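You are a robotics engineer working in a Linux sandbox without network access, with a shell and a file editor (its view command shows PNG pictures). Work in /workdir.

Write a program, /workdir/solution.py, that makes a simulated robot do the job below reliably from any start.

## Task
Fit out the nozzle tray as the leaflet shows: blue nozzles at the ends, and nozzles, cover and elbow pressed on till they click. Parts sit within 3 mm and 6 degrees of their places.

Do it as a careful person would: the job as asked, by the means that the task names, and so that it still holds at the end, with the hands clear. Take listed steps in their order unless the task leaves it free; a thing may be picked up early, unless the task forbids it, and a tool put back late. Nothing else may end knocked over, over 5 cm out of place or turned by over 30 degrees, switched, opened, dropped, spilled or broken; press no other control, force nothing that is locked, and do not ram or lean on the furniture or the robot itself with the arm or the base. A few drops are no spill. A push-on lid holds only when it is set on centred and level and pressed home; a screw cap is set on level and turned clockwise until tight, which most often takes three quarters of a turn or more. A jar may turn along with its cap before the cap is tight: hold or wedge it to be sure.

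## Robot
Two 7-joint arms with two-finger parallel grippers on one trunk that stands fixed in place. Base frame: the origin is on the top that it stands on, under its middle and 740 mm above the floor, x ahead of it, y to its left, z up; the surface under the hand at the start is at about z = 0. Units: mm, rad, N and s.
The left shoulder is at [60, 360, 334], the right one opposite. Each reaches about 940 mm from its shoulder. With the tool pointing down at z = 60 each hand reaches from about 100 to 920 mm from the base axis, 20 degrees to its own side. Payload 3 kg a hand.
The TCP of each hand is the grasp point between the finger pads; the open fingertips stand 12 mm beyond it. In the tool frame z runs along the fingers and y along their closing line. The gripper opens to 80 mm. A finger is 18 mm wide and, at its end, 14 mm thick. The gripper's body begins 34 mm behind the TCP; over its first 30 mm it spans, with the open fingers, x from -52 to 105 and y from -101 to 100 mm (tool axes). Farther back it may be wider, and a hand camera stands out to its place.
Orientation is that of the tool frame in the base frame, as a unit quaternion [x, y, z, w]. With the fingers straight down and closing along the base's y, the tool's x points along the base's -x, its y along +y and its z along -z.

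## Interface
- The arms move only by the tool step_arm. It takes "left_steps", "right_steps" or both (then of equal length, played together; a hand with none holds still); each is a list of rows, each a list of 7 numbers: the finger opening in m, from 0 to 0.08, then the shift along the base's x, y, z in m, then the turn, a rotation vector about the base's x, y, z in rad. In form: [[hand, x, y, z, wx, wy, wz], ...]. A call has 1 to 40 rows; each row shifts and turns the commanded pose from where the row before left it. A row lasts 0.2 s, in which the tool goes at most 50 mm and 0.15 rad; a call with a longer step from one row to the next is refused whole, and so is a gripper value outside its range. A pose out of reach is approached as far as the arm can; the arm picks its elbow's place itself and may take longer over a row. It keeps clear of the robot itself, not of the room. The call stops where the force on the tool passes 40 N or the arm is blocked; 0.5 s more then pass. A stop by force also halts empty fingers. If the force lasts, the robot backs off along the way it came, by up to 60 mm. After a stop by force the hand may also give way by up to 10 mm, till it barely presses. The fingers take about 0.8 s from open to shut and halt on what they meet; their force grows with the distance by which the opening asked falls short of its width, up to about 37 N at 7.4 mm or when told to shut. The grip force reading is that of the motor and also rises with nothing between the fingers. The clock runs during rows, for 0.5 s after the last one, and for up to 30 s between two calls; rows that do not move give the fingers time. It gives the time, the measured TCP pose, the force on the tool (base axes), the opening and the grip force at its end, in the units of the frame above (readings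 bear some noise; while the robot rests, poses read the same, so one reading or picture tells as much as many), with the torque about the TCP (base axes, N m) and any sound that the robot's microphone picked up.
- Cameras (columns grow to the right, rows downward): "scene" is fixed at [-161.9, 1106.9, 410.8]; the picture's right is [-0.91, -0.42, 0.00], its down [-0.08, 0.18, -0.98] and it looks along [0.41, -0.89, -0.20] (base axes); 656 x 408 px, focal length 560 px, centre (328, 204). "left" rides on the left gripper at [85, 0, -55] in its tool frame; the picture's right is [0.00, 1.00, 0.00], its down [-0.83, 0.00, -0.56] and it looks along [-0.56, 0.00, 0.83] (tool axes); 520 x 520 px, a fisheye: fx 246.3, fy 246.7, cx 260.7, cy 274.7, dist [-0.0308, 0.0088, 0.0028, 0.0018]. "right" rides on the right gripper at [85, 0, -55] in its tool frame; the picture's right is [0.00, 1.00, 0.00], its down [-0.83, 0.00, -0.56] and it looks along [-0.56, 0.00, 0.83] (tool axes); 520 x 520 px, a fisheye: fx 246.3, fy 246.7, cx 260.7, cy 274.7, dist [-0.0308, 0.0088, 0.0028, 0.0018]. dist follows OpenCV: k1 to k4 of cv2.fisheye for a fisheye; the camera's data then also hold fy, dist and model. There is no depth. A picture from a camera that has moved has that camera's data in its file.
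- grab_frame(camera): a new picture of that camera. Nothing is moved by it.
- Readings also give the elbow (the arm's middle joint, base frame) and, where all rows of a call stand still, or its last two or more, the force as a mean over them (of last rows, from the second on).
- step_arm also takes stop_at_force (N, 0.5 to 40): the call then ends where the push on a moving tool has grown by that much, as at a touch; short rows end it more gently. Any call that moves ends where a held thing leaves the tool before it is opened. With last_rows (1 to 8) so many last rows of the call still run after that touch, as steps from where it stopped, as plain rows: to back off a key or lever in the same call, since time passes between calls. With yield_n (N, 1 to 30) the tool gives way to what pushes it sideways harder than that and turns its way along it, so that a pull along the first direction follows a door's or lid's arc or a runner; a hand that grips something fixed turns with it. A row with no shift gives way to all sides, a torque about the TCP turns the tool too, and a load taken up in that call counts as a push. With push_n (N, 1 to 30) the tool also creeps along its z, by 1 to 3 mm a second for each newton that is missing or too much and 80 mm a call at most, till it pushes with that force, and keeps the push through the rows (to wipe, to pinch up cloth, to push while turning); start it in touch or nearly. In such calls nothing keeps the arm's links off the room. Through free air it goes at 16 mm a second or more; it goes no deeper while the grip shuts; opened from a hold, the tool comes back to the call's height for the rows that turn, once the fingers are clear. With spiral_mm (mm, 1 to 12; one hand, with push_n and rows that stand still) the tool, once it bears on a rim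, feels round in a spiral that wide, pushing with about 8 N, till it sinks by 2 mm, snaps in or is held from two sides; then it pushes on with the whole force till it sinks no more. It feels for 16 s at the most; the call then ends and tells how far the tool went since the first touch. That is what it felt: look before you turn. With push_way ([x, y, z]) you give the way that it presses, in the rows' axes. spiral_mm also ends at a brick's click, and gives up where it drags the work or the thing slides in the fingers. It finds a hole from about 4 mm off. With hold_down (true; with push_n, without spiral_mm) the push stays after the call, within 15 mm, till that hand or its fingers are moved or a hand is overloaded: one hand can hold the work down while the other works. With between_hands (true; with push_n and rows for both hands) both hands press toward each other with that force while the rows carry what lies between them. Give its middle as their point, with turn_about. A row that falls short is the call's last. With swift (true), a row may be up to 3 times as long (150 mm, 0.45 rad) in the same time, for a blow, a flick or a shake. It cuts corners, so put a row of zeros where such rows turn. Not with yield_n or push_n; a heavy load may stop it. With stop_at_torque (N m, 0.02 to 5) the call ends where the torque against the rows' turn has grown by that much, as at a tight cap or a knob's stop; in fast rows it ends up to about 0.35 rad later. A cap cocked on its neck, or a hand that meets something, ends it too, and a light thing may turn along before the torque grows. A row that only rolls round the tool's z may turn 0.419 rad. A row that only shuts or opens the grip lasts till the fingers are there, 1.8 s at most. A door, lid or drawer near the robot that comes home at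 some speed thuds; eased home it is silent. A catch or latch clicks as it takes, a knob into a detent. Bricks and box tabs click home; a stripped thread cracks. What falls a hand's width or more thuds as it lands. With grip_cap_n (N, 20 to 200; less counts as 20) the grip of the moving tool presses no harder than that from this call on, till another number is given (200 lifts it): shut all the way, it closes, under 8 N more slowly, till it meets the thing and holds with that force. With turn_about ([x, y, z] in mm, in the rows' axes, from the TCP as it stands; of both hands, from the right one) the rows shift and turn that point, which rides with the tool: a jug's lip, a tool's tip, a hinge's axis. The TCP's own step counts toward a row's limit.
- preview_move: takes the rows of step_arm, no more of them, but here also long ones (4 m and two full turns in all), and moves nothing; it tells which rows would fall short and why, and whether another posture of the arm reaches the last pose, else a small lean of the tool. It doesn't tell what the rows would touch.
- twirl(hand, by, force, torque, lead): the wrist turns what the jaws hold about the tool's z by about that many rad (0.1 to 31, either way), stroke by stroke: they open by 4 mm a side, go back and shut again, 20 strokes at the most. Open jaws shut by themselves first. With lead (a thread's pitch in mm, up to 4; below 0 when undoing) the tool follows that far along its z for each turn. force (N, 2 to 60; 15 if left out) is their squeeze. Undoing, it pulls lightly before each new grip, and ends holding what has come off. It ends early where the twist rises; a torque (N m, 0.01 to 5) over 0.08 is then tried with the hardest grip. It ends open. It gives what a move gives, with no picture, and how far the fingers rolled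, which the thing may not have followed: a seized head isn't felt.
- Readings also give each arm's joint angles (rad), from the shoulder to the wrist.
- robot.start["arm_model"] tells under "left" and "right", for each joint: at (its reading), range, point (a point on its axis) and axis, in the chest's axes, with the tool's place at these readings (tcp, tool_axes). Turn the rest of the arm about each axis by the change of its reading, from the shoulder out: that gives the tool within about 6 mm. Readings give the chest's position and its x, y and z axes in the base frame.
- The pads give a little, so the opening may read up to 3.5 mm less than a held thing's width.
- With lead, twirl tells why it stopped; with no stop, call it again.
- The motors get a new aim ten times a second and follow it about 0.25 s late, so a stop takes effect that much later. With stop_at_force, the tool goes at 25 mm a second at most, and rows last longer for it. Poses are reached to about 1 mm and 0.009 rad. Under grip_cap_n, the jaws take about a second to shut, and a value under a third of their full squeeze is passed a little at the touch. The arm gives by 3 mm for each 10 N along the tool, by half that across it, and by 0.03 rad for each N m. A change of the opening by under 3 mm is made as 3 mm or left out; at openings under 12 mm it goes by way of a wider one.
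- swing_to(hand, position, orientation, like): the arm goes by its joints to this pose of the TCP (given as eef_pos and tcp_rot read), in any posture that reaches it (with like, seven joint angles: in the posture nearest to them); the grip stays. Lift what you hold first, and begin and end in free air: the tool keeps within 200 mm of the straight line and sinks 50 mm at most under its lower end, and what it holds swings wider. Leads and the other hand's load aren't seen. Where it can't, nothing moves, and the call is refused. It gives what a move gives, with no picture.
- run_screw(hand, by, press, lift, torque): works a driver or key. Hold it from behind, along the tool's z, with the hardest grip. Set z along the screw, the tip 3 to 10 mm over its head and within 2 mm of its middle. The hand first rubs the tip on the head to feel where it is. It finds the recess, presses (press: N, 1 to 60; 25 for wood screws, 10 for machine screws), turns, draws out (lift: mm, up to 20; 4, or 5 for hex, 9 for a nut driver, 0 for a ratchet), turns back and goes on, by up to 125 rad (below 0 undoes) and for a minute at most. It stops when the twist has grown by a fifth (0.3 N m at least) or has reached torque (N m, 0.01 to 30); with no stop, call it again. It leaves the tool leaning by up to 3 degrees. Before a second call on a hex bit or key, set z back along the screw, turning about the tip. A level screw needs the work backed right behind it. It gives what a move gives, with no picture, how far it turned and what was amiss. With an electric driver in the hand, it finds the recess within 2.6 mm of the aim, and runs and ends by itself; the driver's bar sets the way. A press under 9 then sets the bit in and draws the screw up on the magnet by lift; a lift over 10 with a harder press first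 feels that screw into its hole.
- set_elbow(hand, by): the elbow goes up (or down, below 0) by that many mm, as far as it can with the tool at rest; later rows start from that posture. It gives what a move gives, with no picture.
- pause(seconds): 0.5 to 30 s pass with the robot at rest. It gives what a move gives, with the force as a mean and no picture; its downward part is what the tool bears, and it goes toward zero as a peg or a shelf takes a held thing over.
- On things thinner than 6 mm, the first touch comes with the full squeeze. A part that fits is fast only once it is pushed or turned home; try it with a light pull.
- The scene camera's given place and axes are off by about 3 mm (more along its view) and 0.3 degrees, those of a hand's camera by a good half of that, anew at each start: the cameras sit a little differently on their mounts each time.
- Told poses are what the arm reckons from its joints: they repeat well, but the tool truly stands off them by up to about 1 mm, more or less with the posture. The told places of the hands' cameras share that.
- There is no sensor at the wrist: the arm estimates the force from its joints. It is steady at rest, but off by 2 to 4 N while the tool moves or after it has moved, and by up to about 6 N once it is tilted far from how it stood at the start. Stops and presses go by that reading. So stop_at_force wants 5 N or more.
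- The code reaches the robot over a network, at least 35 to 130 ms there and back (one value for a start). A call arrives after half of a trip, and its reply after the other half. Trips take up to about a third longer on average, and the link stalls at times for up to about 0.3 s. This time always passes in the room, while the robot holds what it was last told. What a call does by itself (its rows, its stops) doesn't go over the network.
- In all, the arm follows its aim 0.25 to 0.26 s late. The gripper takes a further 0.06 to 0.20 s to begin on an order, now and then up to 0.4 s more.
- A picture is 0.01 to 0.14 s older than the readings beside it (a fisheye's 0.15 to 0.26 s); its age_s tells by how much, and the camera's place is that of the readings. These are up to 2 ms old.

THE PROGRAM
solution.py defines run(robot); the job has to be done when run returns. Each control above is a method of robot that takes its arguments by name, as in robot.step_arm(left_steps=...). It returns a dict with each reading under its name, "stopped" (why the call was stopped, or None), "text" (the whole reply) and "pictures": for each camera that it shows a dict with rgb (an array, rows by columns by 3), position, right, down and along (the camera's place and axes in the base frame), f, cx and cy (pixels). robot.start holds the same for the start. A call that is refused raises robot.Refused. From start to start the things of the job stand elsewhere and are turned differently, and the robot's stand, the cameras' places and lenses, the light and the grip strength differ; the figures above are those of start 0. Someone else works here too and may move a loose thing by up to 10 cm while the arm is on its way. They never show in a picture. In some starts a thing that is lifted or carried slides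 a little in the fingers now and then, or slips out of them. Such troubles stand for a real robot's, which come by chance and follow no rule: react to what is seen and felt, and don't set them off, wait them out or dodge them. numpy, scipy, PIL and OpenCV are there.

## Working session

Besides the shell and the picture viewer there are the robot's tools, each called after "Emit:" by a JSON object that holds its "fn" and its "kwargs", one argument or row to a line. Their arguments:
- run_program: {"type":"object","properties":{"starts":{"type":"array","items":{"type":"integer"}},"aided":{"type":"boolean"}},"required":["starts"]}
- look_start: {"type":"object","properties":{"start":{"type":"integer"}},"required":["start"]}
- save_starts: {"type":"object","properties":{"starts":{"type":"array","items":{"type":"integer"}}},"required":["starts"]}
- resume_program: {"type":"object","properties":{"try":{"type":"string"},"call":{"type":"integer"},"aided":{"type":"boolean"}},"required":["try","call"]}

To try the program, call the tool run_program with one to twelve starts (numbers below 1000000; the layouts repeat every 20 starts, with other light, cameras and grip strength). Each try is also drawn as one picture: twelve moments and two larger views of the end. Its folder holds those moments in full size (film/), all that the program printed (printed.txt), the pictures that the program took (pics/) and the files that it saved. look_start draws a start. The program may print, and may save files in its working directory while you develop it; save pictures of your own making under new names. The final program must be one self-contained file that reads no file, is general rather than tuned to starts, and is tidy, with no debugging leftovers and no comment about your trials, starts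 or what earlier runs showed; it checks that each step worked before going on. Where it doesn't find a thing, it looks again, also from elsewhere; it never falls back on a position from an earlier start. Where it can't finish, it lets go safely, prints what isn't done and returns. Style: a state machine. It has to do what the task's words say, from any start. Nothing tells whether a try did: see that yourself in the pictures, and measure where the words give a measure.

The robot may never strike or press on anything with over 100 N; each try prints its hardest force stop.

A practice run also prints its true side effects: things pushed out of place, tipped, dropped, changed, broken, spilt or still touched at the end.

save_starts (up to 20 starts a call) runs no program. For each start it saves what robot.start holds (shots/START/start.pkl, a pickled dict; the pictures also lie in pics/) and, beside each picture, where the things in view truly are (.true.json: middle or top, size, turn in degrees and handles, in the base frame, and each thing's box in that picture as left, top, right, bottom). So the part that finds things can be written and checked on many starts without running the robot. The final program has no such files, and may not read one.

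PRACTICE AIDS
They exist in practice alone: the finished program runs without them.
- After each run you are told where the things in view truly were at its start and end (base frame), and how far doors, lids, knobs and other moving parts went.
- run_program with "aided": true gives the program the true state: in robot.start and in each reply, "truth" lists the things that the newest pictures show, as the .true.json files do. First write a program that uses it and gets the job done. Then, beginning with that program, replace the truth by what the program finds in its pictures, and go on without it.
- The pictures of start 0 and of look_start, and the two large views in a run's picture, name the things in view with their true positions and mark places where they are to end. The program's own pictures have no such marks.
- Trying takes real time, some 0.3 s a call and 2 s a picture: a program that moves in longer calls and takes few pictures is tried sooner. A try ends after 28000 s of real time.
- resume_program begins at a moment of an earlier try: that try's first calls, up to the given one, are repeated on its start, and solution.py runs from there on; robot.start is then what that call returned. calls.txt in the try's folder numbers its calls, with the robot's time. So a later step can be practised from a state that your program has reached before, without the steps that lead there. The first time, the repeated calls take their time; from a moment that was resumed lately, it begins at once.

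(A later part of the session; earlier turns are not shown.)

```bash
cd /workdir && cat src/60_job.py
```

```text
# ---------------------------------------------------------------- the job

HOVER = 42
SURE = 0.64
MOST_TROUBLES = 10
# The way of a plate's lowest corner: along and across the tray, under its rim, and the plate's pitch and roll.
WAYS_IN = {TRAY_LINER: ((-2.5, -3.4, -4, 1.5, 25), (-2.5, -3.4, 5, 1.5, 25), (1.6, -3.4, 5, 1.5, 25), (1.6, -3.4, 14, 1.5, 25),
                        (0, -3.4, 26, 0, 25), (0, -1.4, 26, 0, 13), (0, 0, 25, 0, 0)),
           TRAY_COVER: ((-2.5, -2.5, -4, 1.2, 6), (-2.5, -2.5, 4.5, 1.2, 6), (1.2, 1, 4.5, 1.2, 6), (1.2, 1, 4.5, 0, 0))}
ASIDE = ((0, 0), (0, 0), (1.5, 0), (-1.5, 0), (0, 1.5), (0, -1.5), (1.7, 1.7), (-1.7, -1.7), (1.7, -1.7), (-1.7, 1.7))
ELBOW_OUT = [-0.6, 0.8, 1.2, 2.6, 0.1, -0.1]
LOOKOUTS = [(320, 0), (320, 250), (320, -250), (320, 480), (320, -480), (460, 130), (460, -130), (460, 400),
            (460, -400), (140, 0), (160, 220), (160, -220), (160, 560), (160, -560), (360, 680), (360, -680)]


class Job:
    """A state machine: each state is a method that does its work, checks it, and returns the next state."""

    def __init__(self, robot):
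        readings = dict(robot.start)
        self.robot, self.scene = robot, Scene()
        self.left, self.right = self.arms = [Arm(robot, side, readings) for side in ("left", "right")]
        self.planner = Planner(self.scene, self.arms)
        self.steps, self.troubles, self.lookouts = list(STEPS), 0, list(LOOKOUTS)
        self.part = self.grip = None
        self.holder = self.hold = self.held_gap = None
        self.fitter, self.seat_turn, self.clicks, self.misses = None, None, 0, 0

    def run(self):
        state = self.survey
        while state:
            try:
                state = state()
            except (Trouble, self.robot.Refused) as trouble:
                print(f"{self.step.kind.name if self.steps else 'end'}: {trouble}")
                self.troubles += 1
                if state == self.finish:
                    break
                state = self.recover if self.troubles < MOST_TROUBLES else self.finish
        print("Not done: " + ", ".join(step.kind.name for step in self.steps) if self.steps else "The tray is fitted out.")

    # ---- helpers

    @property
    def step(self):
        return self.steps[0]

    @property
    def clicked(self):
        return self.fitter.clicks > self.clicks

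    def travel(self, arm, goal, opening=None, alone=True):
        """Take an arm to a pose, turning well in front of the leaflet; if alone, the other arm goes home first."""
        if alone:
            self.send_home(self.planner.other(arm))
            if arm.askew and arm is not self.holder:
                self.send_home(arm)
        limit = np.inf
        if self.scene.leaflet is not None:
            foot = min(apply(self.scene.leaflet, (x, 0, 0))[0] for x in (-LEAFLET_WIDTH / 2, LEAFLET_WIDTH / 2))
            limit = foot - (115 if arm is self.holder and self.part.kind.plate else 55)
        arm.travel(goal, opening, limit)

    def send_home(self, arm):
        """Take an arm out of the way, and on its way back into the plain posture if it has left it."""
        if arm.askew and not arm.at_home:
            high = at_height(upright(arm.aim), 270)
            self.travel(arm, shift(min(0, 380 - high[0, 3])) @ high, alone=False)
            arm.swing(arm.aim)
        if not arm.at_home:
            self.travel(arm, arm.home, alone=False)
        if arm.askew:
            arm.swing(arm.home)

    def holding(self):
        return self.holder is not None and abs(self.holder.gap - self.held_gap) < 0.45 * self.held_gap

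    def check_hold(self):
        if not self.holding():
            raise Trouble("it has slipped out of the fingers")

    def close_on(self, arm, width, T):
        """Shut the fingers on the part, which is at pose T, and make this arm its holder."""
        gap = arm.grip(0)
        if not width - 3.5 < gap < width + 2:
            raise Trouble(f"the fingers closed to {gap:.1f} mm, not on {width:.0f} mm")
        self.holder, self.held_gap, self.hold = arm, gap, inverse(arm.measured) @ T
        self.hold[1, 3] -= apply(self.hold, (0, 0, inverse(self.hold)[2, 3]))[1]

    def let_go(self):
        arm, self.holder = self.holder, None
        arm.grip(arm.gap + RELEASE + 0.7)
        return arm

    def sight(self, view, without=None):
        """A view with all that can hide a thing's edges in it."""
        held = [(self.part.kind.shape, view.tool @ self.hold)] if self.holder and without is not self.part else []
        return view, self.scene.blockers(without) + own_hand(view) + held

    def find_in_hand(self, view):
        """Measure the hold anew, for a part may have slid or turned between the pads."""
        kind, sights = self.part.kind, [self.sight(view, self.part)]
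        pads, T = view.tool @ shift(z=TIP / 2), view.tool @ self.hold
        fits = []
        for slid in (False, True):
            if slid:
                T = search_edges(kind.shape, T, sights, (2, 0, 7, 0, 18, 0), (1, 1, 1, 1, 3, 1), pads)
            if len(kind.turns) < 3:
                T = search_edges(kind.shape, T, sights, (0, 0, 0, 0, 0, 15), (1,) * 5 + (0.3 if kind.plate else 2,), T)
            sigma = (1.5, 0.4, 1.5, 0.7, 3, 4) if slid or kind.plate else (0.15, 0.4, 0.3, 0.5, 0.3, 4)
            fits.append(fit_edges(kind.shape, T, sights, sigma, pads))
        fit = fits[fits[1].support > fits[0].support + 0.15]
        if fit.support < 0.35:
            raise Trouble("it is not made out in the hand")
        self.hold = inverse(view.tool) @ fit.T

    def find_base(self, view):
        """Measure anew what the step's part goes on, for the tray has some play."""
        base = self.scene.base(self.step)
        sights = [self.sight(view, base)]
        T = at_height(level(base.T), LEVELS[base.kind])
        T = search_edges(base.kind.shape, T, sights, (3, 3, 0, 0, 0, 0), (1,) * 6)
        fit = fit_edges(base.kind.shape, T, sights, (2, 2, 0.7, 0.15, 0.15, 1), reaches=(3, 2, 1.5))
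        if fit.support < 0.3:
            raise Trouble(f"the {base.kind.name} is not made out")
        base.T = fit.T

    def seat_tool(self):
        """The holder's pose when the part is in its seat."""
        return self.scene.seat(self.step) @ self.seat_turn @ inverse(self.hold)

    def look_over(self, p):
        """Look down on a point with the arm that does it best; None if neither can."""
        choices = [(self.planner.viewing(arm, p, 0, (190, 260)), arm) for arm in self.arms]
        choice, arm = min(choices, key=lambda item: item[0].cost + 0.001 * np.linalg.norm(item[1].shoulder[:2] - p[:2]))
        if choice.pose is not None:
            self.travel(arm, choice.pose, 80)
            return Plan(arm.look())

    # ---- states: finding

    def survey(self):
        plans = []
        for arm, y in ((self.right, -190), (self.right, -420), (self.left, 40), (self.left, 270)):
            self.travel(arm, pointing_down((370, y, 230), 0), 80)
            plans.append(Plan(arm.look()))
        self.scene.set_up([plan.view for plan in plans])
        while self.scene.kit is None and self.lookouts:
            plans += filter(None, [self.look_over(self.lookouts.pop(0))])
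            self.scene.set_up([plan.view for plan in plans])
        if self.scene.kit is None:
            print("The tray is nowhere to be seen.")
            return self.finish
        for plan in plans:
            self.scene.update(plan)
        return self.choose

    def choose(self):
        """Decide on the part for the next step, and on the arm that takes it."""
        if not self.steps:
            return self.finish
        things = [t for t in self.scene.loose if t.kind is self.step.kind]
        choices = [(self.planner.picking(self.step, t), t) for t in things]
        choices = [(grip, t) for grip, t in choices if grip.arm]
        if not choices:
            return self.search
        self.grip, self.part = min(choices, key=lambda item: (item[1].score < SURE, item[0].cost))
        return self.inspect

    def search(self):
        if not self.lookouts:
            print(f"No {self.step.kind.name} is to be seen within reach.")
            return self.finish
        plan = self.look_over(self.lookouts.pop(0))
        if plan:
            self.scene.update(plan)
        return self.choose

    def inspect(self):
        """Find the part and its neighbours anew from close by, and settle the grip."""
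        arm, old = self.grip.arm, self.part
        viewpoint = self.planner.viewing(arm, old.middle, yaw_of(self.grip.tool), (105, 150, 200), old).pose
        if viewpoint is None:
            return self.approach
        self.travel(arm, viewpoint, 50)
        view = arm.look()
        self.scene.loose.remove(old)
        self.scene.update(Plan(view))
        fresh = [t for t in self.scene.loose if t.kind is old.kind and t.view is view and t.score > SURE - 0.04]
        self.part = min(fresh, key=lambda t: np.linalg.norm(t.middle - old.middle), default=old)
        if self.part is old or np.linalg.norm(self.part.middle - old.middle) > 30:
            if old.score < SURE:
                self.scene.loose = [t for t in self.scene.loose if t.score >= SURE or t.view is not view]
                return self.choose
            self.lookouts = [old.middle] + LOOKOUTS
            raise Trouble("it is not where it was seen")
        self.grip = self.planner.picking(self.step, self.part, variety=min(self.troubles, 4))
        if not self.grip.arm:
            return self.choose
        hemmed_in = self.scene.room(self.grip.tool, self.grip.opening) < 2 or self.grip.cost > LAY_DOWN_COST + 4
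        return self.free if hemmed_in and not self.part.upright else self.approach

    # ---- states: taking

    def free(self):
        """Draw a part that lies too close to something else into the open, under the shut fingertips."""
        drag = self.planner.dragging(self.part)
        if drag is None:
            return self.approach
        arm = drag.arm
        self.travel(arm, raised(drag.tool, 12), 0)
        if arm.feel(raised(drag.tool, -4), step=1.5):
            arm.move(raised(arm.aim, -1))
            arm.move(pose(DRAG * drag.way) @ arm.aim, step=3)
        arm.move(raised(arm.aim, 20), step=5)
        self.part.T = pose(0.7 * DRAG * drag.way) @ self.part.T
        self.troubles += 1
        return self.choose

    def approach(self):
        """Hover over the part, see that it is still there, and correct the grip."""
        arm, part = self.grip.arm, self.part
        self.travel(arm, raised(self.grip.tool, HOVER), self.grip.opening)
        sights = [self.sight(arm.look())]
        T = search_edges(part.kind.shape, part.T, sights, (3, 3, 0, 0, 0, 0), (1,) * 6)
        fit = fit_edges(part.kind.shape, T, sights, (1.5, 1.5, 0.6, 1, 1, 3), reaches=(3, 2, 1.5))
        if fit.support < 0.42:
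            raise Trouble("it is not under the hand")
        moved = fit.T @ inverse(part.T)
        tool = pose(apply(moved, self.grip.tool[:3, 3])) @ turn(EZ, heading(moved[:3, 0])) @ pose(R=self.grip.tool[:3, :3])
        self.grip, part.T = self.grip._replace(tool=tool), fit.T
        return self.pick

    def pick(self):
        arm, tool = self.grip.arm, self.grip.tool
        arm.move(raised(tool, HOVER - 8))
        short = arm.feel(tool, step=3)
        if short > 3:
            raise Trouble(f"the fingers met something {short:.0f} mm early")
        if short:
            arm.move(raised(arm.aim, 1.5))
        self.close_on(arm, self.grip.width, self.part.T)
        self.scene.loose.remove(self.part)
        arm.move(raised(arm.aim, 30), step=10)
        self.check_hold()
        return self.route

    def route(self):
        """The holder fits the part itself, passes it on, or lays it down for a better grip."""
        ways = ((self.planner.fitting(self.step, self.holder, self.hold).cost, self.present),
                (self.planner.taking(self.step, self.holder, self.hold, self.held_gap).cost, self.hand_over),
                (LAY_DOWN_COST + 3, self.lay_down))
        return min(ways, key=lambda way: way[0])[1]

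    def hand_over(self):
        giver, kind = self.holder, self.part.kind
        taker = self.planner.other(giver)
        meeting = self.planner.meeting(giver, self.hold)
        grip = self.planner.taking(self.step, giver, self.hold, self.held_gap).pose
        self.travel(giver, upright(meeting))
        giver.move(meeting)
        self.check_hold()
        T = giver.measured @ self.hold
        ready = T @ grip @ shift(z=-100)
        taker.swing(raised(ready, 120), ELBOW_OUT + [-2.8 if abs(yaw_of(ready)) > 90 else 0.35])
        taker.go(taker.line(ready) + taker.line(T @ grip @ shift(z=-32), 30, ready), kind.top[1] + 16)
        view = taker.look()
        sights = [(view, own_hand(view) + [(hand_shape(giver.gap), meeting)])]
        T = search_edges(kind.shape, T, sights, (6, 2, 5, 0, 15, 0), (1.5, 1, 1.25, 1, 5, 1), meeting)
        fit = fit_edges(kind.shape, T, sights, (2, 1.5, 2, 6, 3, 1.5), meeting)
        self.check_hold()
        if fit.support < 0.35:
            raise Trouble("it is not made out in the other hand")
        taker.move(fit.T @ grip @ shift(z=-20))
        if taker.feel(fit.T @ grip, step=3) > 2:
            raise Trouble("the taking hand met something early")
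        self.close_on(taker, kind.top[1], fit.T)
        giver.grip(giver.gap + 12)
        giver.move(giver.aim @ shift(z=-80), step=20)
        self.send_home(giver)
        taker.move(upright(taker.aim))
        self.check_hold()
        return self.route

    def lay_down(self):
        arm = self.holder
        T = self.planner.laying(self.part.kind, arm, self.hold, self.part.T).pose
        if T is None:
            raise Trouble("there is no free place for it")
        tool = T @ inverse(self.hold)
        self.travel(arm, raised(tool, 15))
        self.check_hold()
        arm.feel(raised(tool, -1))
        self.let_go()
        arm.move(raised(arm.aim, 30), step=10)
        self.scene.loose.append(Thing(self.part.kind, T, self.part.view))
        return self.choose

    # ---- states: fitting

    def present(self):
        """Bring the part over its seat, measuring both on the way down."""
        arm = self.holder
        self.seat_turn = self.planner.fitting(self.step, arm, self.hold).pose
        above = at_height(self.seat_tool(), TRAVEL_HEIGHT)
        aside = pose(-35 * unit(above[:3, 0] * (1, 1, 0))) @ above
        self.travel(arm, aside if arm.reaches(aside) else above)
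        for last in (False, True):
            self.check_hold()
            view = arm.look()
            self.find_in_hand(view)
            self.find_base(view)
            if not last:
                goal = raised(self.seat_tool(), self.step.depth + 8)
                over = at_height(goal, arm.aim[2, 3])
                arm.go(arm.line(over) + arm.line(goal, 10, over))
        return self.slip_in if self.part.kind.plate else self.insert

    def slip_in(self):
        """Dip one corner of a plate into the tray, slide it up to the end wall, and lower the rest after it."""
        arm, corner = self.holder, np.array([146, 27, self.part.kind.points[:, 2].min()])
        path, start = [], arm.aim
        for along, aside, sunk, pitch, roll in WAYS_IN[self.part.kind]:
            tilted = pose(corner) @ turn(EY, pitch) @ turn(EX, -roll) @ pose(-corner)
            goal = self.seat_tool() @ self.hold @ shift(along, aside, self.step.depth - sunk) @ tilted @ inverse(self.hold)
            path += arm.line(goal, 2, start) + [goal]
            start = goal
        arm.go(path)
        return self.insert

    def insert(self):
        """Lower the part into its seat and push it home; after a landing on the rim, the next try is a little aside."""
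        arm, step, tool = self.holder, self.step, self.seat_tool()
        if not step.kind.plate:
            tool = tool @ shift(*ASIDE[self.misses % len(ASIDE)])
            arm.move(raised(tool, step.depth + 4))
        self.fitter, self.clicks = arm, arm.clicks
        short = arm.feel(raised(tool, -1), step=1.5) - 1
        if step.clicks and not self.clicked and short < step.caught + 3:
            arm.push(23, tool[2, 3] - 3)
        short = arm.measured[2, 3] - tool[2, 3]
        self.check_hold()
        if short > step.caught and not self.clicked:
            self.misses += 1
            raise Trouble(f"it has landed {short:.0f} mm above its seat")
        self.part.T = self.scene.seat(step) @ self.seat_turn
        self.let_go()
        arm.move(raised(arm.aim, 24), step=6)
        return self.press if step.clicks else self.check

    def press(self):
        """Press the part level, and home if it has not clicked yet, with the shut fingertips."""
        arm = self.fitter
        top = apply(self.part.T, (0, 0, self.part.kind.points[:, 2].max()))
        tool = pointing_down(top + TIP * EZ, yaw_of(arm.aim))
        arm.move(raised(tool, 14), 0)
        arm.feel(raised(tool, -3), step=1.5)
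        if not self.clicked:
            arm.push(32, tool[2, 3] - 3)
        arm.push(14, tool[2, 3] - 3)
        arm.move(raised(tool, 14))
        return self.check

    def check(self):
        """See that the part sits in its seat."""
        arm, step, seat = self.fitter, self.step, self.part.T
        arm.move(at_height(upright(arm.aim), max(100, seat[2, 3] + 60)), 50)
        sights = [self.sight(arm.look(), self.part)]
        T = search_edges(step.kind.shape, seat, sights, (2, 2, 0, 0, 0, 0), (1,) * 6)
        fit = fit_edges(step.kind.shape, T, sights, (1.5, 1.5, 1, 1, 1, 5), reaches=(3, 2, 1.5))
        seen = fit.support > 0.4 and rows_between(seat, fit.T, 4) < 1
        if not seen and not self.clicked:
            raise Trouble("it does not sit in its seat")
        if step.clicks and not (seen and self.clicked):
            print(f"The {step.kind.name} was not both heard to click and seen in its seat.")
        self.part.T = level((fit.T if seen else seat) @ inverse(self.seat_turn))
        self.scene.fitted.append(self.part)
        self.steps.pop(0)
        self.troubles, self.misses, self.lookouts, self.part = 0, 0, list(LOOKOUTS), None
        return self.choose

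    # ---- states: troubles and the end

    def recover(self):
        """Get the hands into free air, then go on with what is still held or look for the part again."""
        if self.holder and not self.holding():
            self.lookouts, self.holder = [self.holder.aim[:3, 3]] + LOOKOUTS, None
        for arm in self.arms:
            if arm is not self.holder and not arm.at_home:
                arm.grip(max(arm.opening, arm.gap + RELEASE))
                arm.move(arm.aim @ shift(z=-45), step=10)
        if self.scene.kit is None:
            return self.survey
        if self.holder:
            self.holder.move(raised(self.holder.aim, 30), step=10)
            return self.route
        return self.choose

    def finish(self):
        """Set down what is still held, and take the hands clear."""
        if self.holder and self.holding():
            self.part.T = self.holder.aim @ self.hold
            self.lay_down()
        for arm in self.arms:
            self.send_home(arm)


def run(robot):
    Job(robot).run()
```

```bash
cd /workdir && cat src/30_camera.py src/40_fit.py src/45_find.py src/47_scene.py
```

```text
# ---------------------------------------------------------------- pictures

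MOUNT = pose((85, 0, -55), np.array([(0, 1, 0), (-0.82625, 0, -0.5633), (-0.5633, 0, 0.82625)]).T)
LENS_FIELD = 1.04


def in_sight(tool, P):
    """Which points lie within the field of the tool's camera and well in front of its own fingers."""
    eye = MOUNT[:3, 3]
    ray = unit(apply(inverse(tool), P) - eye)
    return (ray @ MOUNT[:3, 2] > np.cos(LENS_FIELD - 0.04)) & (ray[..., 0] * (TIP - eye[2]) > ray[..., 2] * (12 - eye[0]))


class View:
    """One picture of a hand's camera, with the camera's pose corrected by its calibrated mount."""

    def __init__(self, picture, gap):
        axes = np.array([picture[k] for k in ("right", "down", "along")], float).T
        u, _, vt = np.linalg.svd(axes)
        self.tool = pose(picture["position"], u @ vt) @ inverse(MOUNT)
        self.gap = gap
        self.set_mount(MOUNT)
        self.centre = np.array([picture["cx"], picture["cy"]]) - 0.5
        self.focal = np.array([picture["f"], picture["fy"]])
        self.dist = np.array(picture["dist"], float)
        self.rgb = cv2.GaussianBlur(np.asarray(picture["rgb"], np.float32), (0, 0), 0.6)
        h, w = self.rgb.shape[:2]
        own_body = self.rgb[int(0.89 * h):int(0.95 * h), int(0.35 * w):int(0.65 * w)]
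        white = np.median(own_body.reshape(-1, 3), axis=0)
        self.rgb *= white.mean() / white
        self.rgb /= np.percentile(self.rgb[int(0.1 * h):int(0.8 * h), int(0.2 * w):int(0.8 * w)].mean(-1), 90)

    def set_mount(self, mount):
        self.T = self.tool @ mount
        self.eye = self.T[:3, 3]

    def off_axis(self, P):
        return np.arccos(np.clip(unit(P - self.eye) @ self.T[:3, 2], -1, 1))

    def project(self, P):
        c = (P - self.eye) @ self.T[:3, :3]
        r = np.hypot(c[..., 0], c[..., 1]) + 1e-9
        a = np.arctan2(r, c[..., 2])
        k, a2 = self.dist, a * a
        bent = a * (1 + a2 * (k[0] + a2 * (k[1] + a2 * (k[2] + a2 * k[3]))))
        return self.centre + self.focal * c[..., :2] * (bent / r)[..., None]

    def sample(self, uv):
        uv = uv.astype(np.float32)
        return cv2.remap(self.rgb, uv[..., 0], uv[..., 1], cv2.INTER_CUBIC, borderMode=cv2.BORDER_REPLICATE)

# ---------------------------------------------------------------- fitting a shape's edges to pictures

OPPONENT = np.array([[0.58, 0.58, 0.58], [1.4, -1.4, 0.0], [0.8, 0.8, -1.6]], np.float32)


def own_hand(view):
    """The blockers that a view always has: the hand that carries its camera."""
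    return [(Shape(fingers(view.gap) + HAND_BODY[:3]), view.tool)]


def visible_outline(shape, T, view, blockers=()):
    """The shape's edges at pose T as this view shows them: points and tangents in the shape's frame."""
    P, tangent = shape.outline(apply(inverse(T), view.eye))
    world = apply(T, P)
    seen = view.off_axis(world) < LENS_FIELD - 0.05
    for blocker, at in blockers:
        back = inverse(at)
        seen &= ~blocker.hides(apply(back, world), apply(back, view.eye), 0.3)
    return P[seen], tangent[seen]


def image_normals(view, T, P, tangent):
    uv = view.project(apply(T, P))
    along = unit(view.project(apply(T, P + 0.1 * tangent)) - uv)
    return uv, np.stack([-along[:, 1], along[:, 0]], -1)


def find_edges(view, uv, normal, reach):
    """For each point the nearest strong edge along its normal: its offset in pixels and its contrast."""
    s = np.arange(-reach - 1.5, reach + 1.51, 0.5)
    side = np.stack([normal[:, 1], -normal[:, 0]], -1)
    line = uv[:, None] + s[:, None] * normal[:, None]
    colour = sum(view.sample(line + k * side[:, None]) for k in (-1, 0, 1)) @ OPPONENT.T / 3
    slope = np.linalg.norm(colour[:, 4:] - colour[:, :-4], axis=-1)
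    slope /= np.sqrt(colour[..., 0].mean(1, keepdims=True) + 0.1)
    left, mid, right, s = slope[:, :-2], slope[:, 1:-1], slope[:, 2:], s[3:-3]
    merit = np.sqrt(mid) * ((mid >= left) & (mid > right)) * np.exp(-0.7 * (s / reach) ** 2)
    i, k = np.arange(len(uv)), merit.argmax(1)
    left, mid, right = left[i, k], mid[i, k], right[i, k]
    offset = s[k] + 0.25 * (left - right) / np.minimum(left - 2 * mid + right, -1e-6)
    found = merit[i, k] > 0
    return np.where(found, offset, 0), np.where(found, mid, 0)


class Fit:
    """A fitted pose, with the share of the outline that lies on edges of the pictures."""

    def __init__(self, T, support):
        self.T, self.support = T, support


def fit_edges(shape, T, sights, sigma, frame=None, reaches=(5, 3, 2, 1.5)):
    """Refine pose T on sights, a list of (view, blockers).

    sigma tells how far the pose may stray along and about the axes of frame (mm, degrees; by default
    the base's axes at the shape's origin).
    """
    frame = pose(T[:3, 3]) if frame is None else frame
    rest = inverse(frame) @ T
    sigma = np.r_[sigma[:3], np.radians(sigma[3:])]
    free = np.flatnonzero(sigma)

    def placed(x):
        full = np.zeros(6)
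        full[free] = x * sigma[free]
        return frame @ twist(full) @ rest

    x, support = np.zeros(len(free)), 0.0
    for reach in reaches:
        now, found = placed(x), []
        for view, blockers in sights:
            P, tangent = visible_outline(shape, now, view, blockers)
            if len(P):
                uv, normal = image_normals(view, now, P, tangent)
                offset, contrast = find_edges(view, uv, normal, reach)
                found.append((view, P, uv + offset[:, None] * normal, normal, contrast))
        if not found:
            return Fit(T, 0.0)

        def misses(y):
            at = placed(y)
            return np.concatenate([((v.project(apply(at, P)) - aim) * n).sum(1) for v, P, aim, n, _ in found])

        contrast = np.concatenate([f[4] for f in found])
        trust = np.clip((contrast - 0.03) / 0.15, 0, 1)
        r = misses(x)
        J = np.stack([(misses(x + 0.01 * e) - r) / 0.01 for e in np.eye(len(x))], 1)
        dx = np.zeros(len(x))
        for scale in (1.0, 0.6, 0.4, 0.3):
            w = trust / (1 + ((r + J @ dx) / (scale * reach)) ** 2) ** 2
            dx = -np.linalg.solve(J.T @ (w[:, None] * J) + np.eye(len(x)), J.T @ (w * r) + x)
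        x = x + dx
        support = float(np.mean((np.abs(misses(x)) < 0.8) & (contrast > 0.06)))
    return Fit(placed(x), support)


def search_edges(shape, T, sights, spans, steps, frame=None):
    """The pose near T whose outline lies best on edges, from a grid along and about the axes of frame."""
    frame = pose(T[:3, 3]) if frame is None else frame
    ticks = [step * np.arange(-int(span / step), int(span / step) + 1) for span, step in zip(spans, steps)]
    moves = np.stack(np.meshgrid(*ticks), -1).reshape(-1, 6)
    poses = np.tile(np.eye(4), (len(moves), 1, 1))
    poses[:, :3, 3], poses[:, :3, :3] = moves[:, :3], Rotation.from_rotvec(np.radians(moves[:, 3:])).as_matrix()
    poses = frame @ poses @ inverse(frame) @ T
    strengths = []
    for view, blockers in sights:
        P, tangent = visible_outline(shape, T, view, blockers)
        if len(P):
            _, normal = image_normals(view, T, P, tangent)
            uv = view.project(P @ poses[:, :3, :3].transpose(0, 2, 1) + poses[:, None, :3, 3])
            one, other = (view.sample(uv + k * normal) @ OPPONENT.T for k in (1.3, -1.3))
            step = np.linalg.norm(one - other, axis=-1) / np.sqrt(np.abs(one + other)[..., 0] / 2 + 0.1)
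            strengths.append(step / (step + 0.25))
    if not strengths:
        return T
    farness = ((moves / np.maximum(spans, 1e-6)) ** 2).sum(1)
    return poses[(np.hstack(strengths).mean(1) - 0.01 * farness).argmax()]


def calibrate_mount(view):
    """Where the camera truly sits on the hand, from its own open finger pads; None if they are not made out."""
    marks = pad_marks(view.gap)
    P, tangent = marks.outline(np.zeros(3))
    _, normal = image_normals(view, view.tool, P, tangent)
    lateral = np.arange(-4, 4.1, 0.8)
    offsets = np.stack(np.meshgrid(lateral, lateral, np.arange(-9, 9.1)), -1).reshape(-1, 3) @ MOUNT[:3, :3].T
    uv = view.project(apply(view.tool, P[None] + offsets[:, None]))
    one, other = (np.abs(view.sample(uv + k * normal).mean(-1)) + 0.02 for k in (1.5, -1.5))
    start = view.tool @ pose(offsets[np.abs(np.log(one / other)).sum(1).argmax()])
    fit = fit_edges(marks, start, [(view, ())], (3, 3, 3, 0, 0, 0), reaches=(2, 1.5, 1.5))
    return inverse(fit.T) @ view.tool @ MOUNT if fit.support > 0.6 else None

# ---------------------------------------------------------------- finding things by colour and silhouette

# Mean and spread of each material in log(r / b), log(r b / g g) and log brightness, after white balance.
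MATERIALS = {
    "wood": ((0.50, -0.12, -0.28), (0.11, 0.04, 0.30)),
    "rack": ((0.66, -0.10, -0.45), (0.13, 0.05, 0.35)),
    "shade": ((0.80, -0.18, -1.30), (0.25, 0.10, 0.40)),
    "table": ((-0.11, -0.07, -0.27), (0.05, 0.03, 0.20)),
    "liner": ((-0.17, 0.0, -0.38), (0.05, 0.03, 0.22)),
    "cover": ((-0.03, -0.04, -0.02), (0.045, 0.03, 0.14)),
    "white": ((0.06, -0.03, 0.10), (0.09, 0.035, 0.30)),
    "dark": ((-0.03, 0.0, -1.6), (0.20, 0.12, 0.45)),
    "blue": ((-1.0, -0.04, -0.5), (0.25, 0.12, 0.45)),
    "red": ((1.15, 0.34, -0.5), (0.25, 0.10, 0.40)),
    "brass": ((0.95, -0.55, -0.7), (0.25, 0.18, 0.45)),
}
PLAN_HEIGHT = 20.0


def material_shares(rgb):
    r, g, b = np.moveaxis(np.log(np.maximum(rgb, 0) + 0.02), -1, 0)
    feature = np.stack([r - b, r + b - 2 * g, (r + g + b) / 3], -1)
    odds = {name: (1 + (((feature - np.float32(mean)) / np.float32(spread)) ** 2).sum(-1) / 6) ** -4.5
            / np.float32(np.prod(spread)) for name, (mean, spread) in MATERIALS.items()}
    total = sum(odds.values())
    return {name: value / total for name, value in odds.items()}


def disc(size):
    return cv2.getStructuringElement(cv2.MORPH_ELLIPSE, (int(size) | 1,) * 2)


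class Plan:
    """A view thrown on a level plane, a pixel a millimetre, with the share of each material in each pixel."""

    def __init__(self, view):
        self.view = view
        half = int(min(1.6 * (view.eye[2] - PLAN_HEIGHT), 440))
        self.corner = view.eye[:2] - half
        x, y = np.meshgrid(*[np.arange(2 * half, dtype=np.float32)] * 2)
        self.points = np.stack([x + self.corner[0], y + self.corner[1], np.full_like(x, PLAN_HEIGHT)], -1)
        self.valid = in_sight(view.tool, self.points)
        self.rgb = cv2.GaussianBlur(view.sample(view.project(self.points)), (0, 0), 0.6)
        self.shares = material_shares(self.rgb)

    def pixels(self, P):
        eye = self.view.eye
        scale = (eye[2] - PLAN_HEIGHT) / np.maximum(eye[2] - P[..., 2:], 5)
        return eye[:2] + (P[..., :2] - eye[:2]) * scale - self.corner

    def point(self, pixel, z):
        eye = self.view.eye
        return np.r_[eye[:2] + (pixel + self.corner - eye[:2]) * (eye[2] - z) / (eye[2] - PLAN_HEIGHT), z]

    def silhouette(self, shape, T, origin=(0, 0), size=None, scale=1.0):
        mask = np.zeros(self.valid.shape if size is None else (size, size), np.uint8)
        for corners in shape.corners:
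            hull = cv2.convexHull(((self.pixels(apply(T, corners)) - origin) * scale * 16).astype(np.int32))
            cv2.fillConvexPoly(mask, hull, 255, cv2.LINE_AA, 4)
        return mask > 180

    def likeness(self, kind):
        """How much each pixel looks like the kind; for small things, beyond what its wider surroundings do."""
        like = sum(weight * self.shares[name] for name, weight in kind.paint.items())
        if not kind.plate:
            wide = cv2.morphologyEx(cv2.blur(like, (3, 3)), cv2.MORPH_OPEN, np.ones((2 * kind.width + 3,) * 2))
            like = np.maximum(like - wide, 0) / np.maximum(1 - wide, 0.25)
        return like * self.valid

    def match(self, kind, like, pixel, search, poses):
        """Slide the silhouettes of the poses about the pixel; gives (overlap, pose) for each, the best first."""
        scale, radius = (0.4, 210) if kind.plate else (1.0, 45)
        size, wide = int(2 * radius * scale), int(2 * (radius + search) * scale)
        warp = np.c_[np.eye(2), radius + search - pixel] * scale
        window = cv2.warpAffine(cv2.blur(like, (int(1 / scale) | 1,) * 2), warp, (wide, wide))
        scored = []
        for T in poses:
            inside = self.silhouette(kind.shape, T, pixel - radius, size, scale).astype(np.float32)
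            band = cv2.dilate(inside, disc(11)) - cv2.dilate(inside, disc(3))
            overlap = (cv2.matchTemplate(window, inside, cv2.TM_CCORR)
                       / (cv2.matchTemplate(window, band, cv2.TM_CCORR) + inside.sum() + 1))
            _, best, _, at = cv2.minMaxLoc(overlap)
            moved = self.point(self.pixels(T[:3, 3]) + np.array(at) / scale - search, T[2, 3])
            scored.append((best, pose(moved, T[:3, :3])))
        return sorted(scored, key=lambda item: -item[0])


class Thing:
    """A thing of some kind at a pose, with the view in which it was last found."""

    def __init__(self, kind, T, view=None, score=1.0):
        self.kind, self.T, self.view, self.score = kind, T, view, score

    @property
    def middle(self):
        return apply(self.T, self.kind.points.mean(0))

    @property
    def merit(self):
        return self.score - np.linalg.norm(self.view.eye - self.middle) / 1000

    def shows_from(self, tool):
        return in_sight(tool, apply(self.T, self.kind.points)).mean() > 0.9

    @property
    def upright(self):
        return angle(self.T[:3, 2], EZ) < 35


def blobs(like, kind):
    """The largest patches that look like the kind: their middle pixel, how far to search from it, and their mask."""
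    solid = cv2.morphologyEx((cv2.blur(like, (3, 3)) > 0.35).astype(np.uint8), cv2.MORPH_OPEN, disc(0.35 * kind.width))
    _, labels, boxes, centres = cv2.connectedComponentsWithStats(solid)
    for label in 1 + np.argsort(-boxes[1:, 4])[:4 if kind.plate else 14]:
        search = int(np.clip(boxes[label, 2:4].max() / 2, 10, 120 if kind.plate else 25))
        if boxes[label, 4] > kind.least_area:
            yield centres[label], search, labels == label


def find_things(plan, kind, poses_at, taken, blockers):
    """The things of a kind that a plan shows outside the taken pixels; poses_at(pixel) tells how they could rest."""
    like = plan.likeness(kind) * ~taken
    sigma = (4, 4, 6, 3, 3, 3) if kind.plate else (2, 2, 1, 2, 2, 8)
    found = []
    for pixel, search, blob in blobs(like, kind):
        while (like * blob).sum() > kind.least_area:
            things = []
            for overlap, T in distinct(plan.match(kind, like, pixel, search, poses_at(pixel)), 1 if kind.plate else 3):
                fit = fit_edges(kind.shape, T, [(plan.view, blockers)], sigma)
                things.append(Thing(kind, fit.T, plan.view, (overlap + fit.support) / 2))
            best = max(things, key=lambda thing: thing.score, default=None)
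            if best is None or best.score < (0.6 if kind.plate else 0.48):
                break
            found.append(best)
            like = like * ~cv2.dilate(plan.silhouette(kind.shape, best.T).astype(np.uint8), disc(5)).astype(bool)
    return sorted(found, key=lambda thing: -thing.score)


def distinct(matches, most):
    """The best matches that are good enough and differ in how they are turned."""
    kept = []
    for overlap, T in matches:
        if overlap > max(0.3, matches[0][0] - 0.15) and len(kept) < most:
            if all(np.linalg.norm(rotation_between(T, other)) > 0.6 for _, other in kept):
                kept.append((overlap, T))
    return kept


def find_kit(views):
    """The kit's frame: first from the wooden board with the dark tray on it, then from the edges of both."""
    cell, half = 4.0, 120
    x, y = np.meshgrid(cell * np.arange(-half, 175 + half), cell * np.arange(-125 - half, 125 + half))
    P = np.stack([x, y, np.full_like(x, BOARD_TOP)], -1)
    total, seen = np.zeros(x.shape), np.zeros(x.shape)
    for view in views:
        shares = material_shares(view.sample(view.project(P)))
        total += in_sight(view.tool, P) * (shares["wood"] + shares["rack"] - 0.15)
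        seen += in_sight(view.tool, P)
    wood, best = np.float32(total / np.maximum(seen, 1)), (-np.inf, None)
    window = P[:2 * half, :2 * half] - P[half, half] * (1, 1, 0)
    for yaw in range(-130, -49, 2):
        Q = apply(turn(EZ, -yaw), window)
        outside = BOARD.distance(Q)
        pattern = 2.0 * ((outside <= 0) & (TRAY.distance(Q) > 0)) - (outside < 30)
        _, score, _, (i, j) = cv2.minMaxLoc(cv2.matchTemplate(wood, np.float32(pattern), cv2.TM_CCORR))
        best = max(best, (score, pose(P[j + half, i + half] * (1, 1, 0)) @ turn(EZ, yaw)), key=lambda item: item[0])
    sights = [(view, own_hand(view)) for view in views]
    T = search_edges(KIT, best[1], sights, (9, 9, 0, 0, 0, 2), (1.5, 1.5, 1, 1, 1, 0.4))
    fit = fit_edges(KIT, T, sights, (4, 4, 0, 0, 0, 2))
    return fit.T if fit.support > 0.35 else None


def find_leaflet(views, kit):
    """The leaflet's foot: the line behind the board along which the table gives way to bright paper."""
    x, y = np.meshgrid(np.arange(-520, 521, 4.0), np.arange(BOARD.hi[1] + 4, BOARD.hi[1] + 160))
    P = apply(kit, np.stack([x, y, np.ones_like(x)], -1))
    total, seen = np.zeros(x.shape), np.zeros(x.shape)
    for view in views:
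        near, far = (view.sample(view.project(P + k * kit[:3, 1]))[..., 0] for k in (-4, 4))
        total += in_sight(view.tool, P) * np.clip(np.log(np.abs(far) + 0.02) - np.log(np.abs(near) + 0.02), 0, 0.6)
        seen += in_sight(view.tool, P)
    step, best = np.float32(total / np.maximum(seen, 1)), (0.12, None)
    for yaw in np.arange(-12, 12.1, 0.5):
        along = np.arange(-LEAFLET_WIDTH // 8, LEAFLET_WIDTH // 8 + 1)
        rise = np.round(4 * along * np.tan(np.radians(yaw))).astype(int)
        score = np.mean([np.roll(step, (-j, -i), (0, 1)) for i, j in zip(along, rise)], axis=0)
        at = np.unravel_index(score.argmax(), score.shape)
        best = max(best, (score[at], kit @ shift(x[at], y[at]) @ turn(EZ, yaw)), key=lambda item: item[0])
    return None if best[1] is None else best[1] @ turn(EX, -LEAFLET_LEAN)

# ---------------------------------------------------------------- what stands where

class Scene:
    """The kit, the leaflet, the loose parts and those that are fitted."""

    def __init__(self):
        self.kit, self.leaflet, self.tray, self.loose, self.fitted = None, None, None, [], []

    def set_up(self, views):
        self.kit = find_kit(views)
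        if self.kit is not None:
            self.leaflet, self.tray = find_leaflet(views, self.kit), Thing(EMPTY_TRAY, self.kit)

    def grounds(self, without=None):
        """The level faces that a thing can rest on, as (box, pose)."""
        faces = [(box, self.kit) for box in (BOARD, RACK, STAND, TRAY.solids[0])]
        plates = [t for t in self.loose + self.fitted if t.kind.plate and t.kind is not without]
        return faces + [(t.kind.shape.solids[0], t.T) for t in plates]

    def ground(self, p, without=None):
        heights = [0.0]
        for box, T in self.grounds(without):
            q = apply(inverse(T), p)
            if np.all((box.lo < q)[:2] & (q < box.hi)[:2]):
                heights.append(apply(T, (q[0], q[1], box.hi[2]))[2])
        return max(heights)

    def resting_poses(self, plan, kind, pixel):
        """How a thing seen at the pixel could rest: on the lowest ground that this line of sight allows."""
        if kind.plate:
            p = plan.point(pixel, BOARD_TOP + 10) - 10 * EZ
            return [pose(p) @ turn(EZ, yaw) @ rest for rest, yaws in kind.rests for yaw in yaws]
        poses = []
        for rest, yaws in kind.rests:
            height = apply(rest, kind.points.mean(0))[2]
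            if apply(rest, kind.points)[:, 2].min() < -2:
                sockets = [apply(self.kit, (x, y, 0)) for x, y in SOCKETS]
                places = [p + self.ground(p) * EZ for p in sockets]
                places = [p for p in places if np.linalg.norm(plan.pixels(p + height * EZ) - pixel) < 14]
            else:
                z = 0.0
                while self.ground(plan.point(pixel, z + height)) > z + 1.5:
                    z += 1
                places = [plan.point(pixel, z + height) - height * EZ]
                places[0][2] = max(self.ground(places[0]), z - 2) if z else 0.0
            poses += [pose(p) @ turn(EZ, yaw) @ rest for p in places for yaw in yaws]
        return poses

    def blockers(self, without=None):
        """What can hide a thing's edges."""
        things = [(t.kind.shape, t.T) for t in [self.tray] + self.fitted if t is not without]
        return things + [(Shape([RACK, STAND]), self.kit)]

    def taken(self, plan, kind):
        """The pixels that belong to something else than a loose thing of this kind."""
        taken = ~plan.valid
        if self.leaflet is not None:
            eye, P = apply(inverse(self.leaflet), plan.view.eye), apply(inverse(self.leaflet), plan.points)
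            crossing = eye[0] + (P[..., 0] - eye[0]) * eye[1] / np.minimum(eye[1] - P[..., 1], -1e-6)
            taken |= (P[..., 1] > -1) & (np.abs(crossing) < LEAFLET_WIDTH / 2 + 25)
        known = [(t.kind.shape, t.T) for t in self.fitted if kind.plate or not t.kind.plate]
        if kind.plate:
            known.append((TRAY, self.kit))
        else:
            known.append((Shape([LABEL]), self.kit))
            known += [(Shape(t.kind.shape.solids[-1:]), t.T) for t in self.loose + self.fitted if t.kind.plate]
        for shape, T in known:
            taken |= cv2.dilate(plan.silhouette(shape, T).astype(np.uint8), disc(5)).astype(bool)
        return taken

    def base(self, step):
        return next(t for t in [self.tray] + self.fitted if t.kind is step.base)

    def seat(self, step):
        return self.base(step).T @ step.seat

    def spacing(self, P, without=None):
        """How far each point is from all that stands on the board and the table."""
        solids = [(FIXTURES, self.kit)] + [(t.kind.shape, t.T) for t in self.loose + self.fitted if t is not without]
        solids += [(LEAFLET, self.leaflet)] if self.leaflet is not None else []
        return np.min([shape.distance(apply(inverse(T), P)) for shape, T in solids], axis=0)

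    def over_ground(self, P):
        return np.minimum(P[..., 2], BOARD.distance(apply(inverse(self.kit), P)))

    def room(self, tool, gap):
        """How near the hand comes to anything; its height over the ground counts 2 mm more."""
        P = apply(tool, hand_points(round(gap)))
        return min(self.spacing(P).min(), self.over_ground(P + 2 * EZ).min())

    def update(self, plan, kinds=PARTS):
        """Take in a plan: forget the loose things that it shows to be gone, and note those that it shows."""
        view = plan.view
        for kind in kinds:
            like = plan.likeness(kind)
            for old in [t for t in self.loose if t.kind is kind and t.shows_from(view.tool)]:
                if angle(view.eye - old.middle, EZ) < 40 and like[plan.silhouette(kind.shape, old.T)].mean() < 0.2:
                    self.loose.remove(old)
            for new in find_things(plan, kind, lambda pixel: self.resting_poses(plan, kind, pixel),
                                   self.taken(plan, kind), self.blockers() + own_hand(view)):
                same = [t for t in self.loose if t.kind is kind
                        and np.linalg.norm(t.middle - new.middle) < (150 if kind.plate else 14)]
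                firm = [(t.kind.shape, t.T) for t in self.loose + self.fitted if t.kind.plate and t not in same]
                firm += [(FIXTURES, self.kit)] + ([(LEAFLET, self.leaflet)] if self.leaflet is not None else [])
                if not new.shows_from(view.tool) or any(shape.distance(apply(inverse(T), new.middle)) < 1 for shape, T in firm):
                    continue
                if all(new.merit > t.merit - (0 if t.view is view else 0.1) for t in same):
                    self.loose = [t for t in self.loose if t not in same] + [new]
```

```bash
cd /workdir; ls dev runs; cat dev/trace.py dev/tr.sh dev/resume.sh dev/build.sh dev/e0.py dev/sub.py
```

```text
dev:
base.py
build.sh
cls.py
col.py
collect.py
dims.py
dims2.py
e0.py
e1.py
kin.py
lib.py
resume.sh
sheet.py
show.py
sub.py
t1.py
t10.py
t11.py
t12.py
t13.py
t2.py
t3.py
t4.py
t5.py
t6.py
t7.py
t8.py
t9.py
tcal.py
tcal2.py
tfind.py
tik.py
tik2.py
tkit.py
top.py
tplan.py
tr.sh
trace.py
views.py
vis.py
wrist.py
zoom.py

runs:
002_start1
003_start0
004_start0
007_start0
008_start0
009_start0
010_start0
011_start0
012_start21
012_start27
012_start28
013_start21
013_start27
014_start22
014_start23
014_start28
014_start29
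014_start33
014_start36
015_start23
016_start23
017_start23
018_start23
019_start23
020_start23
021_start23
022_start23
023_start23
024_start23
025_start23
026_start23
027_start23
028_start23
029_start23
029_start28
030_start28


# ======== dev tracing
import pickle, time, sys
_LOG=[]; _OUT=open('trace.txt','w'); _TRUTH=[None]; _JOB=[None]
def tp(*a): print(*a,file=_OUT,flush=True)
def _f(T):
    return f"{np.round(T[:3,3],1)} r{np.round(np.degrees(Rotation.from_matrix(T[:3,:3]).as_rotvec()),1)}"
def _wrap_state(name):
    f=getattr(Job,name)
    def g(self):
        t=time.process_time(); tp(f"== {name} [{self.steps[0].kind.name if self.steps else ''}] t={self.left.readings['time_s']} call={_CALLS[0]}")
        _snap(self,name)
        try: r=f(self)
        except Exception as e: tp('   !!',type(e).__name__,e); raise
        finally: _dump()
        if name in('choose','inspect') and self.grip and self.grip.arm and self.part:
            g_=self.grip; tp(f"   part {self.part.middle.round(1)} up={self.part.upright} sc={self.part.score:.2f} grip {g_.arm.side} cost {g_.cost:.1f} w{g_.width} o{g_.opening} at {g_.tool[:3,3].round(1)} yaw {yaw_of(g_.tool):.0f} lean {angle(g_.tool[:3,2],-EZ):.0f} room {self.scene.room(g_.tool,g_.opening):.1f} cpu {time.process_time()-t:.1f}")
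        return r
    g.__name__=name; setattr(Job,name,g)
for _n in 'survey choose search inspect free approach pick route hand_over lay_down present slip_in insert press check recover finish'.split(): _wrap_state(_n)
_CALLS=[0]; _SAVED=[0]
def _dump():
    with open('views.pkl','ab') as f:
        while _LOG: pickle.dump(_LOG.pop(0),f)
_take=Arm.take
def take(self,reply):
    v=_take(self,reply); v.index=_SAVED[0]; _SAVED[0]+=1; j=_JOB[0]
    _LOG.append(dict(side=self.side,pic=reply['pictures'][self.side],gap=self.gap,mount=self.mount,truth=reply.get('truth'),label=sys._getframe(2).f_code.co_name,
        hold=None if not j or j.holder is None else j.hold.copy(),part=None if not j or not j.part else (j.part.kind.name,j.part.T.copy()),
        kit=j and j.scene.kit,leaflet=j and j.scene.leaflet,tray=j and j.scene.tray and j.scene.tray.T,loose=j and [(t.kind.name,t.T,t.score) for t in j.scene.loose],fitted=j and [(t.kind.name,t.T) for t in j.scene.fitted]))
    _TRUTH[0]=reply.get('truth'); tp(f"   view {v.index} {self.side} {_LOG[-1]['label']} tool {v.tool[:3,3].round(1)} aimerr {(v.tool-self.aim)[:3,3].round(1) if hasattr(self,'aim') else ''}")
    return v
Arm.take=take
_fit=fit_edges
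_NM={id(NOZZLE):'drip',id(CONE):'cone',id(ELBOW):'elbow',id(LINER):'liner',id(COVER):'cover',id(EMPTY_TRAY.shape):'nozzle tray'}
def fit_edges(shape,T,*a,**k):
    r=_fit(shape,T,*a,**k); who=sys._getframe(1).f_code.co_name
    if who not in('find_things','calibrate_mount'):
        s=''
        if _TRUTH[0] and id(shape) in _NM:
            P=shape.surface(10); c=apply(r.T,(P.min(0)+P.max(0))/2); c=c if shape is not ELBOW else apply(r.T,(10,0,6))
            ts=[t for t in _TRUTH[0] if _NM[id(shape)] in t['name']]
            if ts:
                t=min(ts,key=lambda t:np.linalg.norm(c-t['centre'])); s=f" ERR {(c-t['centre']).round(1)} tilt {angle(r.T[:3,2],EZ):.1f}/{t['tilt']} yaw {heading(r.T[:3,0]):.1f}/{t['yaw']}"
        tp(f"   fit {who} {_NM.get(id(shape))} sup {r.support:.2f} at {r.T[:3,3].round(1)} d {(r.T-T)[:3,3].round(1)}{s}")
    return r
_fih=Job.find_in_hand
def find_in_hand(self,view):
    old=self.hold; _fih(self,view); d=self.hold@inverse(old); tp('   hold',self.hold[:3,3].round(1),'change',(self.hold-old)[:3,3].round(1),np.degrees(rotation_between(old,self.hold)).round(1))
Job.find_in_hand=find_in_hand
_follow=Arm.follow
def follow(self,path,opening=None,**o):
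    r=_follow(self,path,opening,**o); who=sys._getframe(1).f_code.co_name
    if who=='go': tp(f"   joints {self.side} {self.aim[:3,3].round(0)} yaw {yaw_of(self.aim):.0f} lean {angle(self.aim[:3,2],-EZ):.0f} {np.round(r[self.side+'_joint angles'],1)}")
    if who!='go' or r['halted'] or r.get('heard'):
        tp(f"   {who} {self.side} {o or ''} at {self.measured[:3,3].round(1)} goal {path[-1][:3,3].round(1)} F {r[self.side+'_ft_force']} gap {self.gap} {r.get('heard') or ''} {(r['halted'] or '').split('hand): ')[-1][:50]}", [l for l in r['text'].splitlines() if 'first touch' in l] if 'spiral_mm' in o else '')
    return r
Arm.follow=follow
_swing=Arm.swing
def swing(self,goal,like=None):
    b=np.round(self.readings[self.side+'_joint angles'],1); _swing(self,goal,like); tp(f"   swing {self.side} {b} -> {np.round(self.readings[self.side+'_joint angles'],1)} err {(self.measured-goal)[:3,3].round(1)}")
Arm.swing=swing
class _Counting:
    def __init__(s,r): s.r=r; s.start=r.start; s.Refused=r.Refused
    def __getattr__(s,n):
        _CALLS[0]+=1; return getattr(s.r,n)
import io,base64,types
_FIXED=list(PARTS)+[EMPTY_TRAY]+list(STEPS)
class _P(pickle.Pickler):
    def persistent_id(s,o):
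        for i,x in enumerate(_FIXED):
            if o is x: return str(i)
        if isinstance(o,_Counting): return 'robot'
        if isinstance(o,dict) and 'rgb' in o: return 'none'
        if isinstance(o,np.ndarray) and o.size>100000: return 'none'
        if isinstance(o,type) and globals().get(o.__name__) is o and o.__module__==__name__: return 'c'+o.__name__
def _snap(j,name):
    b=io.BytesIO(); _P(b).dump((name,j,_SAVED[0]))
    with open('snaps.txt','a') as f: print(_CALLS[0],name,base64.b64encode(b.getvalue()).decode(),file=f)
RESUME=None
Rod.fillet=0.0
def run(robot):
    global MOST_TROUBLES; MOST_TROUBLES=DEV_TROUBLES
    np.set_printoptions(suppress=True); r=_Counting(robot)
    if RESUME:
        class U(pickle.Unpickler):
            def persistent_load(s,i): return r if i=='robot' else None if i=='none' else globals()[i[1:]] if i[0]=='c' else _FIXED[int(i)]
        name,j,_SAVED[0]=U(io.BytesIO(base64.b64decode(RESUME[1]))).load(); _CALLS[0]=RESUME[0]; _SAVED[0]=0
        for k,v in vars(Job(r) if 0 else j).items(): pass
        _JOB[0]=j; first=getattr(j,name)
        if 'experiment' in globals(): experiment(j); _dump(); return
        real=j.survey; j.survey=lambda:(j.__dict__.pop('survey'),first)[1]
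    else: j=Job(r)
    _JOB[0]=j; j.run(); _dump(); tp('END',j.left.readings['time_s'],[s.kind.name for s in j.steps])
DEV_TROUBLES=5
#!/bin/bash
# usage: tr.sh RUN [from-pattern]  short trace
grep -v "   joints\|view \|== route\|   grip \|   hold" /workdir/runs/$1*/trace.txt | sed 's/{.stop_at_force.: [0-9]*}//; s/the force on the tool changed by as much as was as/TOUCH/; s/  */ /g; s/\[ /[/g' | cut -c1-190
#!/bin/bash
# usage: resume.sh RUN CALL [STATE] [extra.py]
cd /workdir; L=$(grep "^$2 $3" runs/$1*/snaps.txt | head -1); set -- "$1" "$2" "$3" "$4"
echo "RESUME=($2,'$(echo $L | cut -d' ' -f3)')" > /tmp/res.py; echo "resume at $(echo $L | cut -d' ' -f1,2)"
dev/build.sh dev/trace.py /tmp/res.py $4
#!/bin/bash
# usage: build.sh [extra files...]  -> solution.py
cd /workdir; cat src/*.py "$@" > solution.py; python -m py_compile solution.py

def tru(r, *names, near=None):
    out=[]
    for n in names:
        ts=[t for t in r.get('truth') or [] if n in t['name']]
        if ts:
            t=min(ts,key=lambda t:np.linalg.norm(np.array(t['centre'])-near)); out.append(f"{n[:5]} {[int(c) for c in t['centre']]} t{t['tilt']} y{t['yaw']:.0f}")
    return ' '.join(out)
def sub(f,a,b):
    f='/workdir/src/'+[x for x in __import__('os').listdir('/workdir/src') if x.startswith(f)][0]
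    s=open(f).read(); assert s.count(a)==1,(f,s.count(a),a); open(f,'w').write(s.replace(a,b))
def between(f,a,b,new):
    f='/workdir/src/'+[x for x in __import__('os').listdir('/workdir/src') if x.startswith(f)][0]
    s=open(f).read(); i=s.index(a); k=s.index(b,i+1) if b else len(s); open(f,'w').write(s[:i]+new+s[k:])
```

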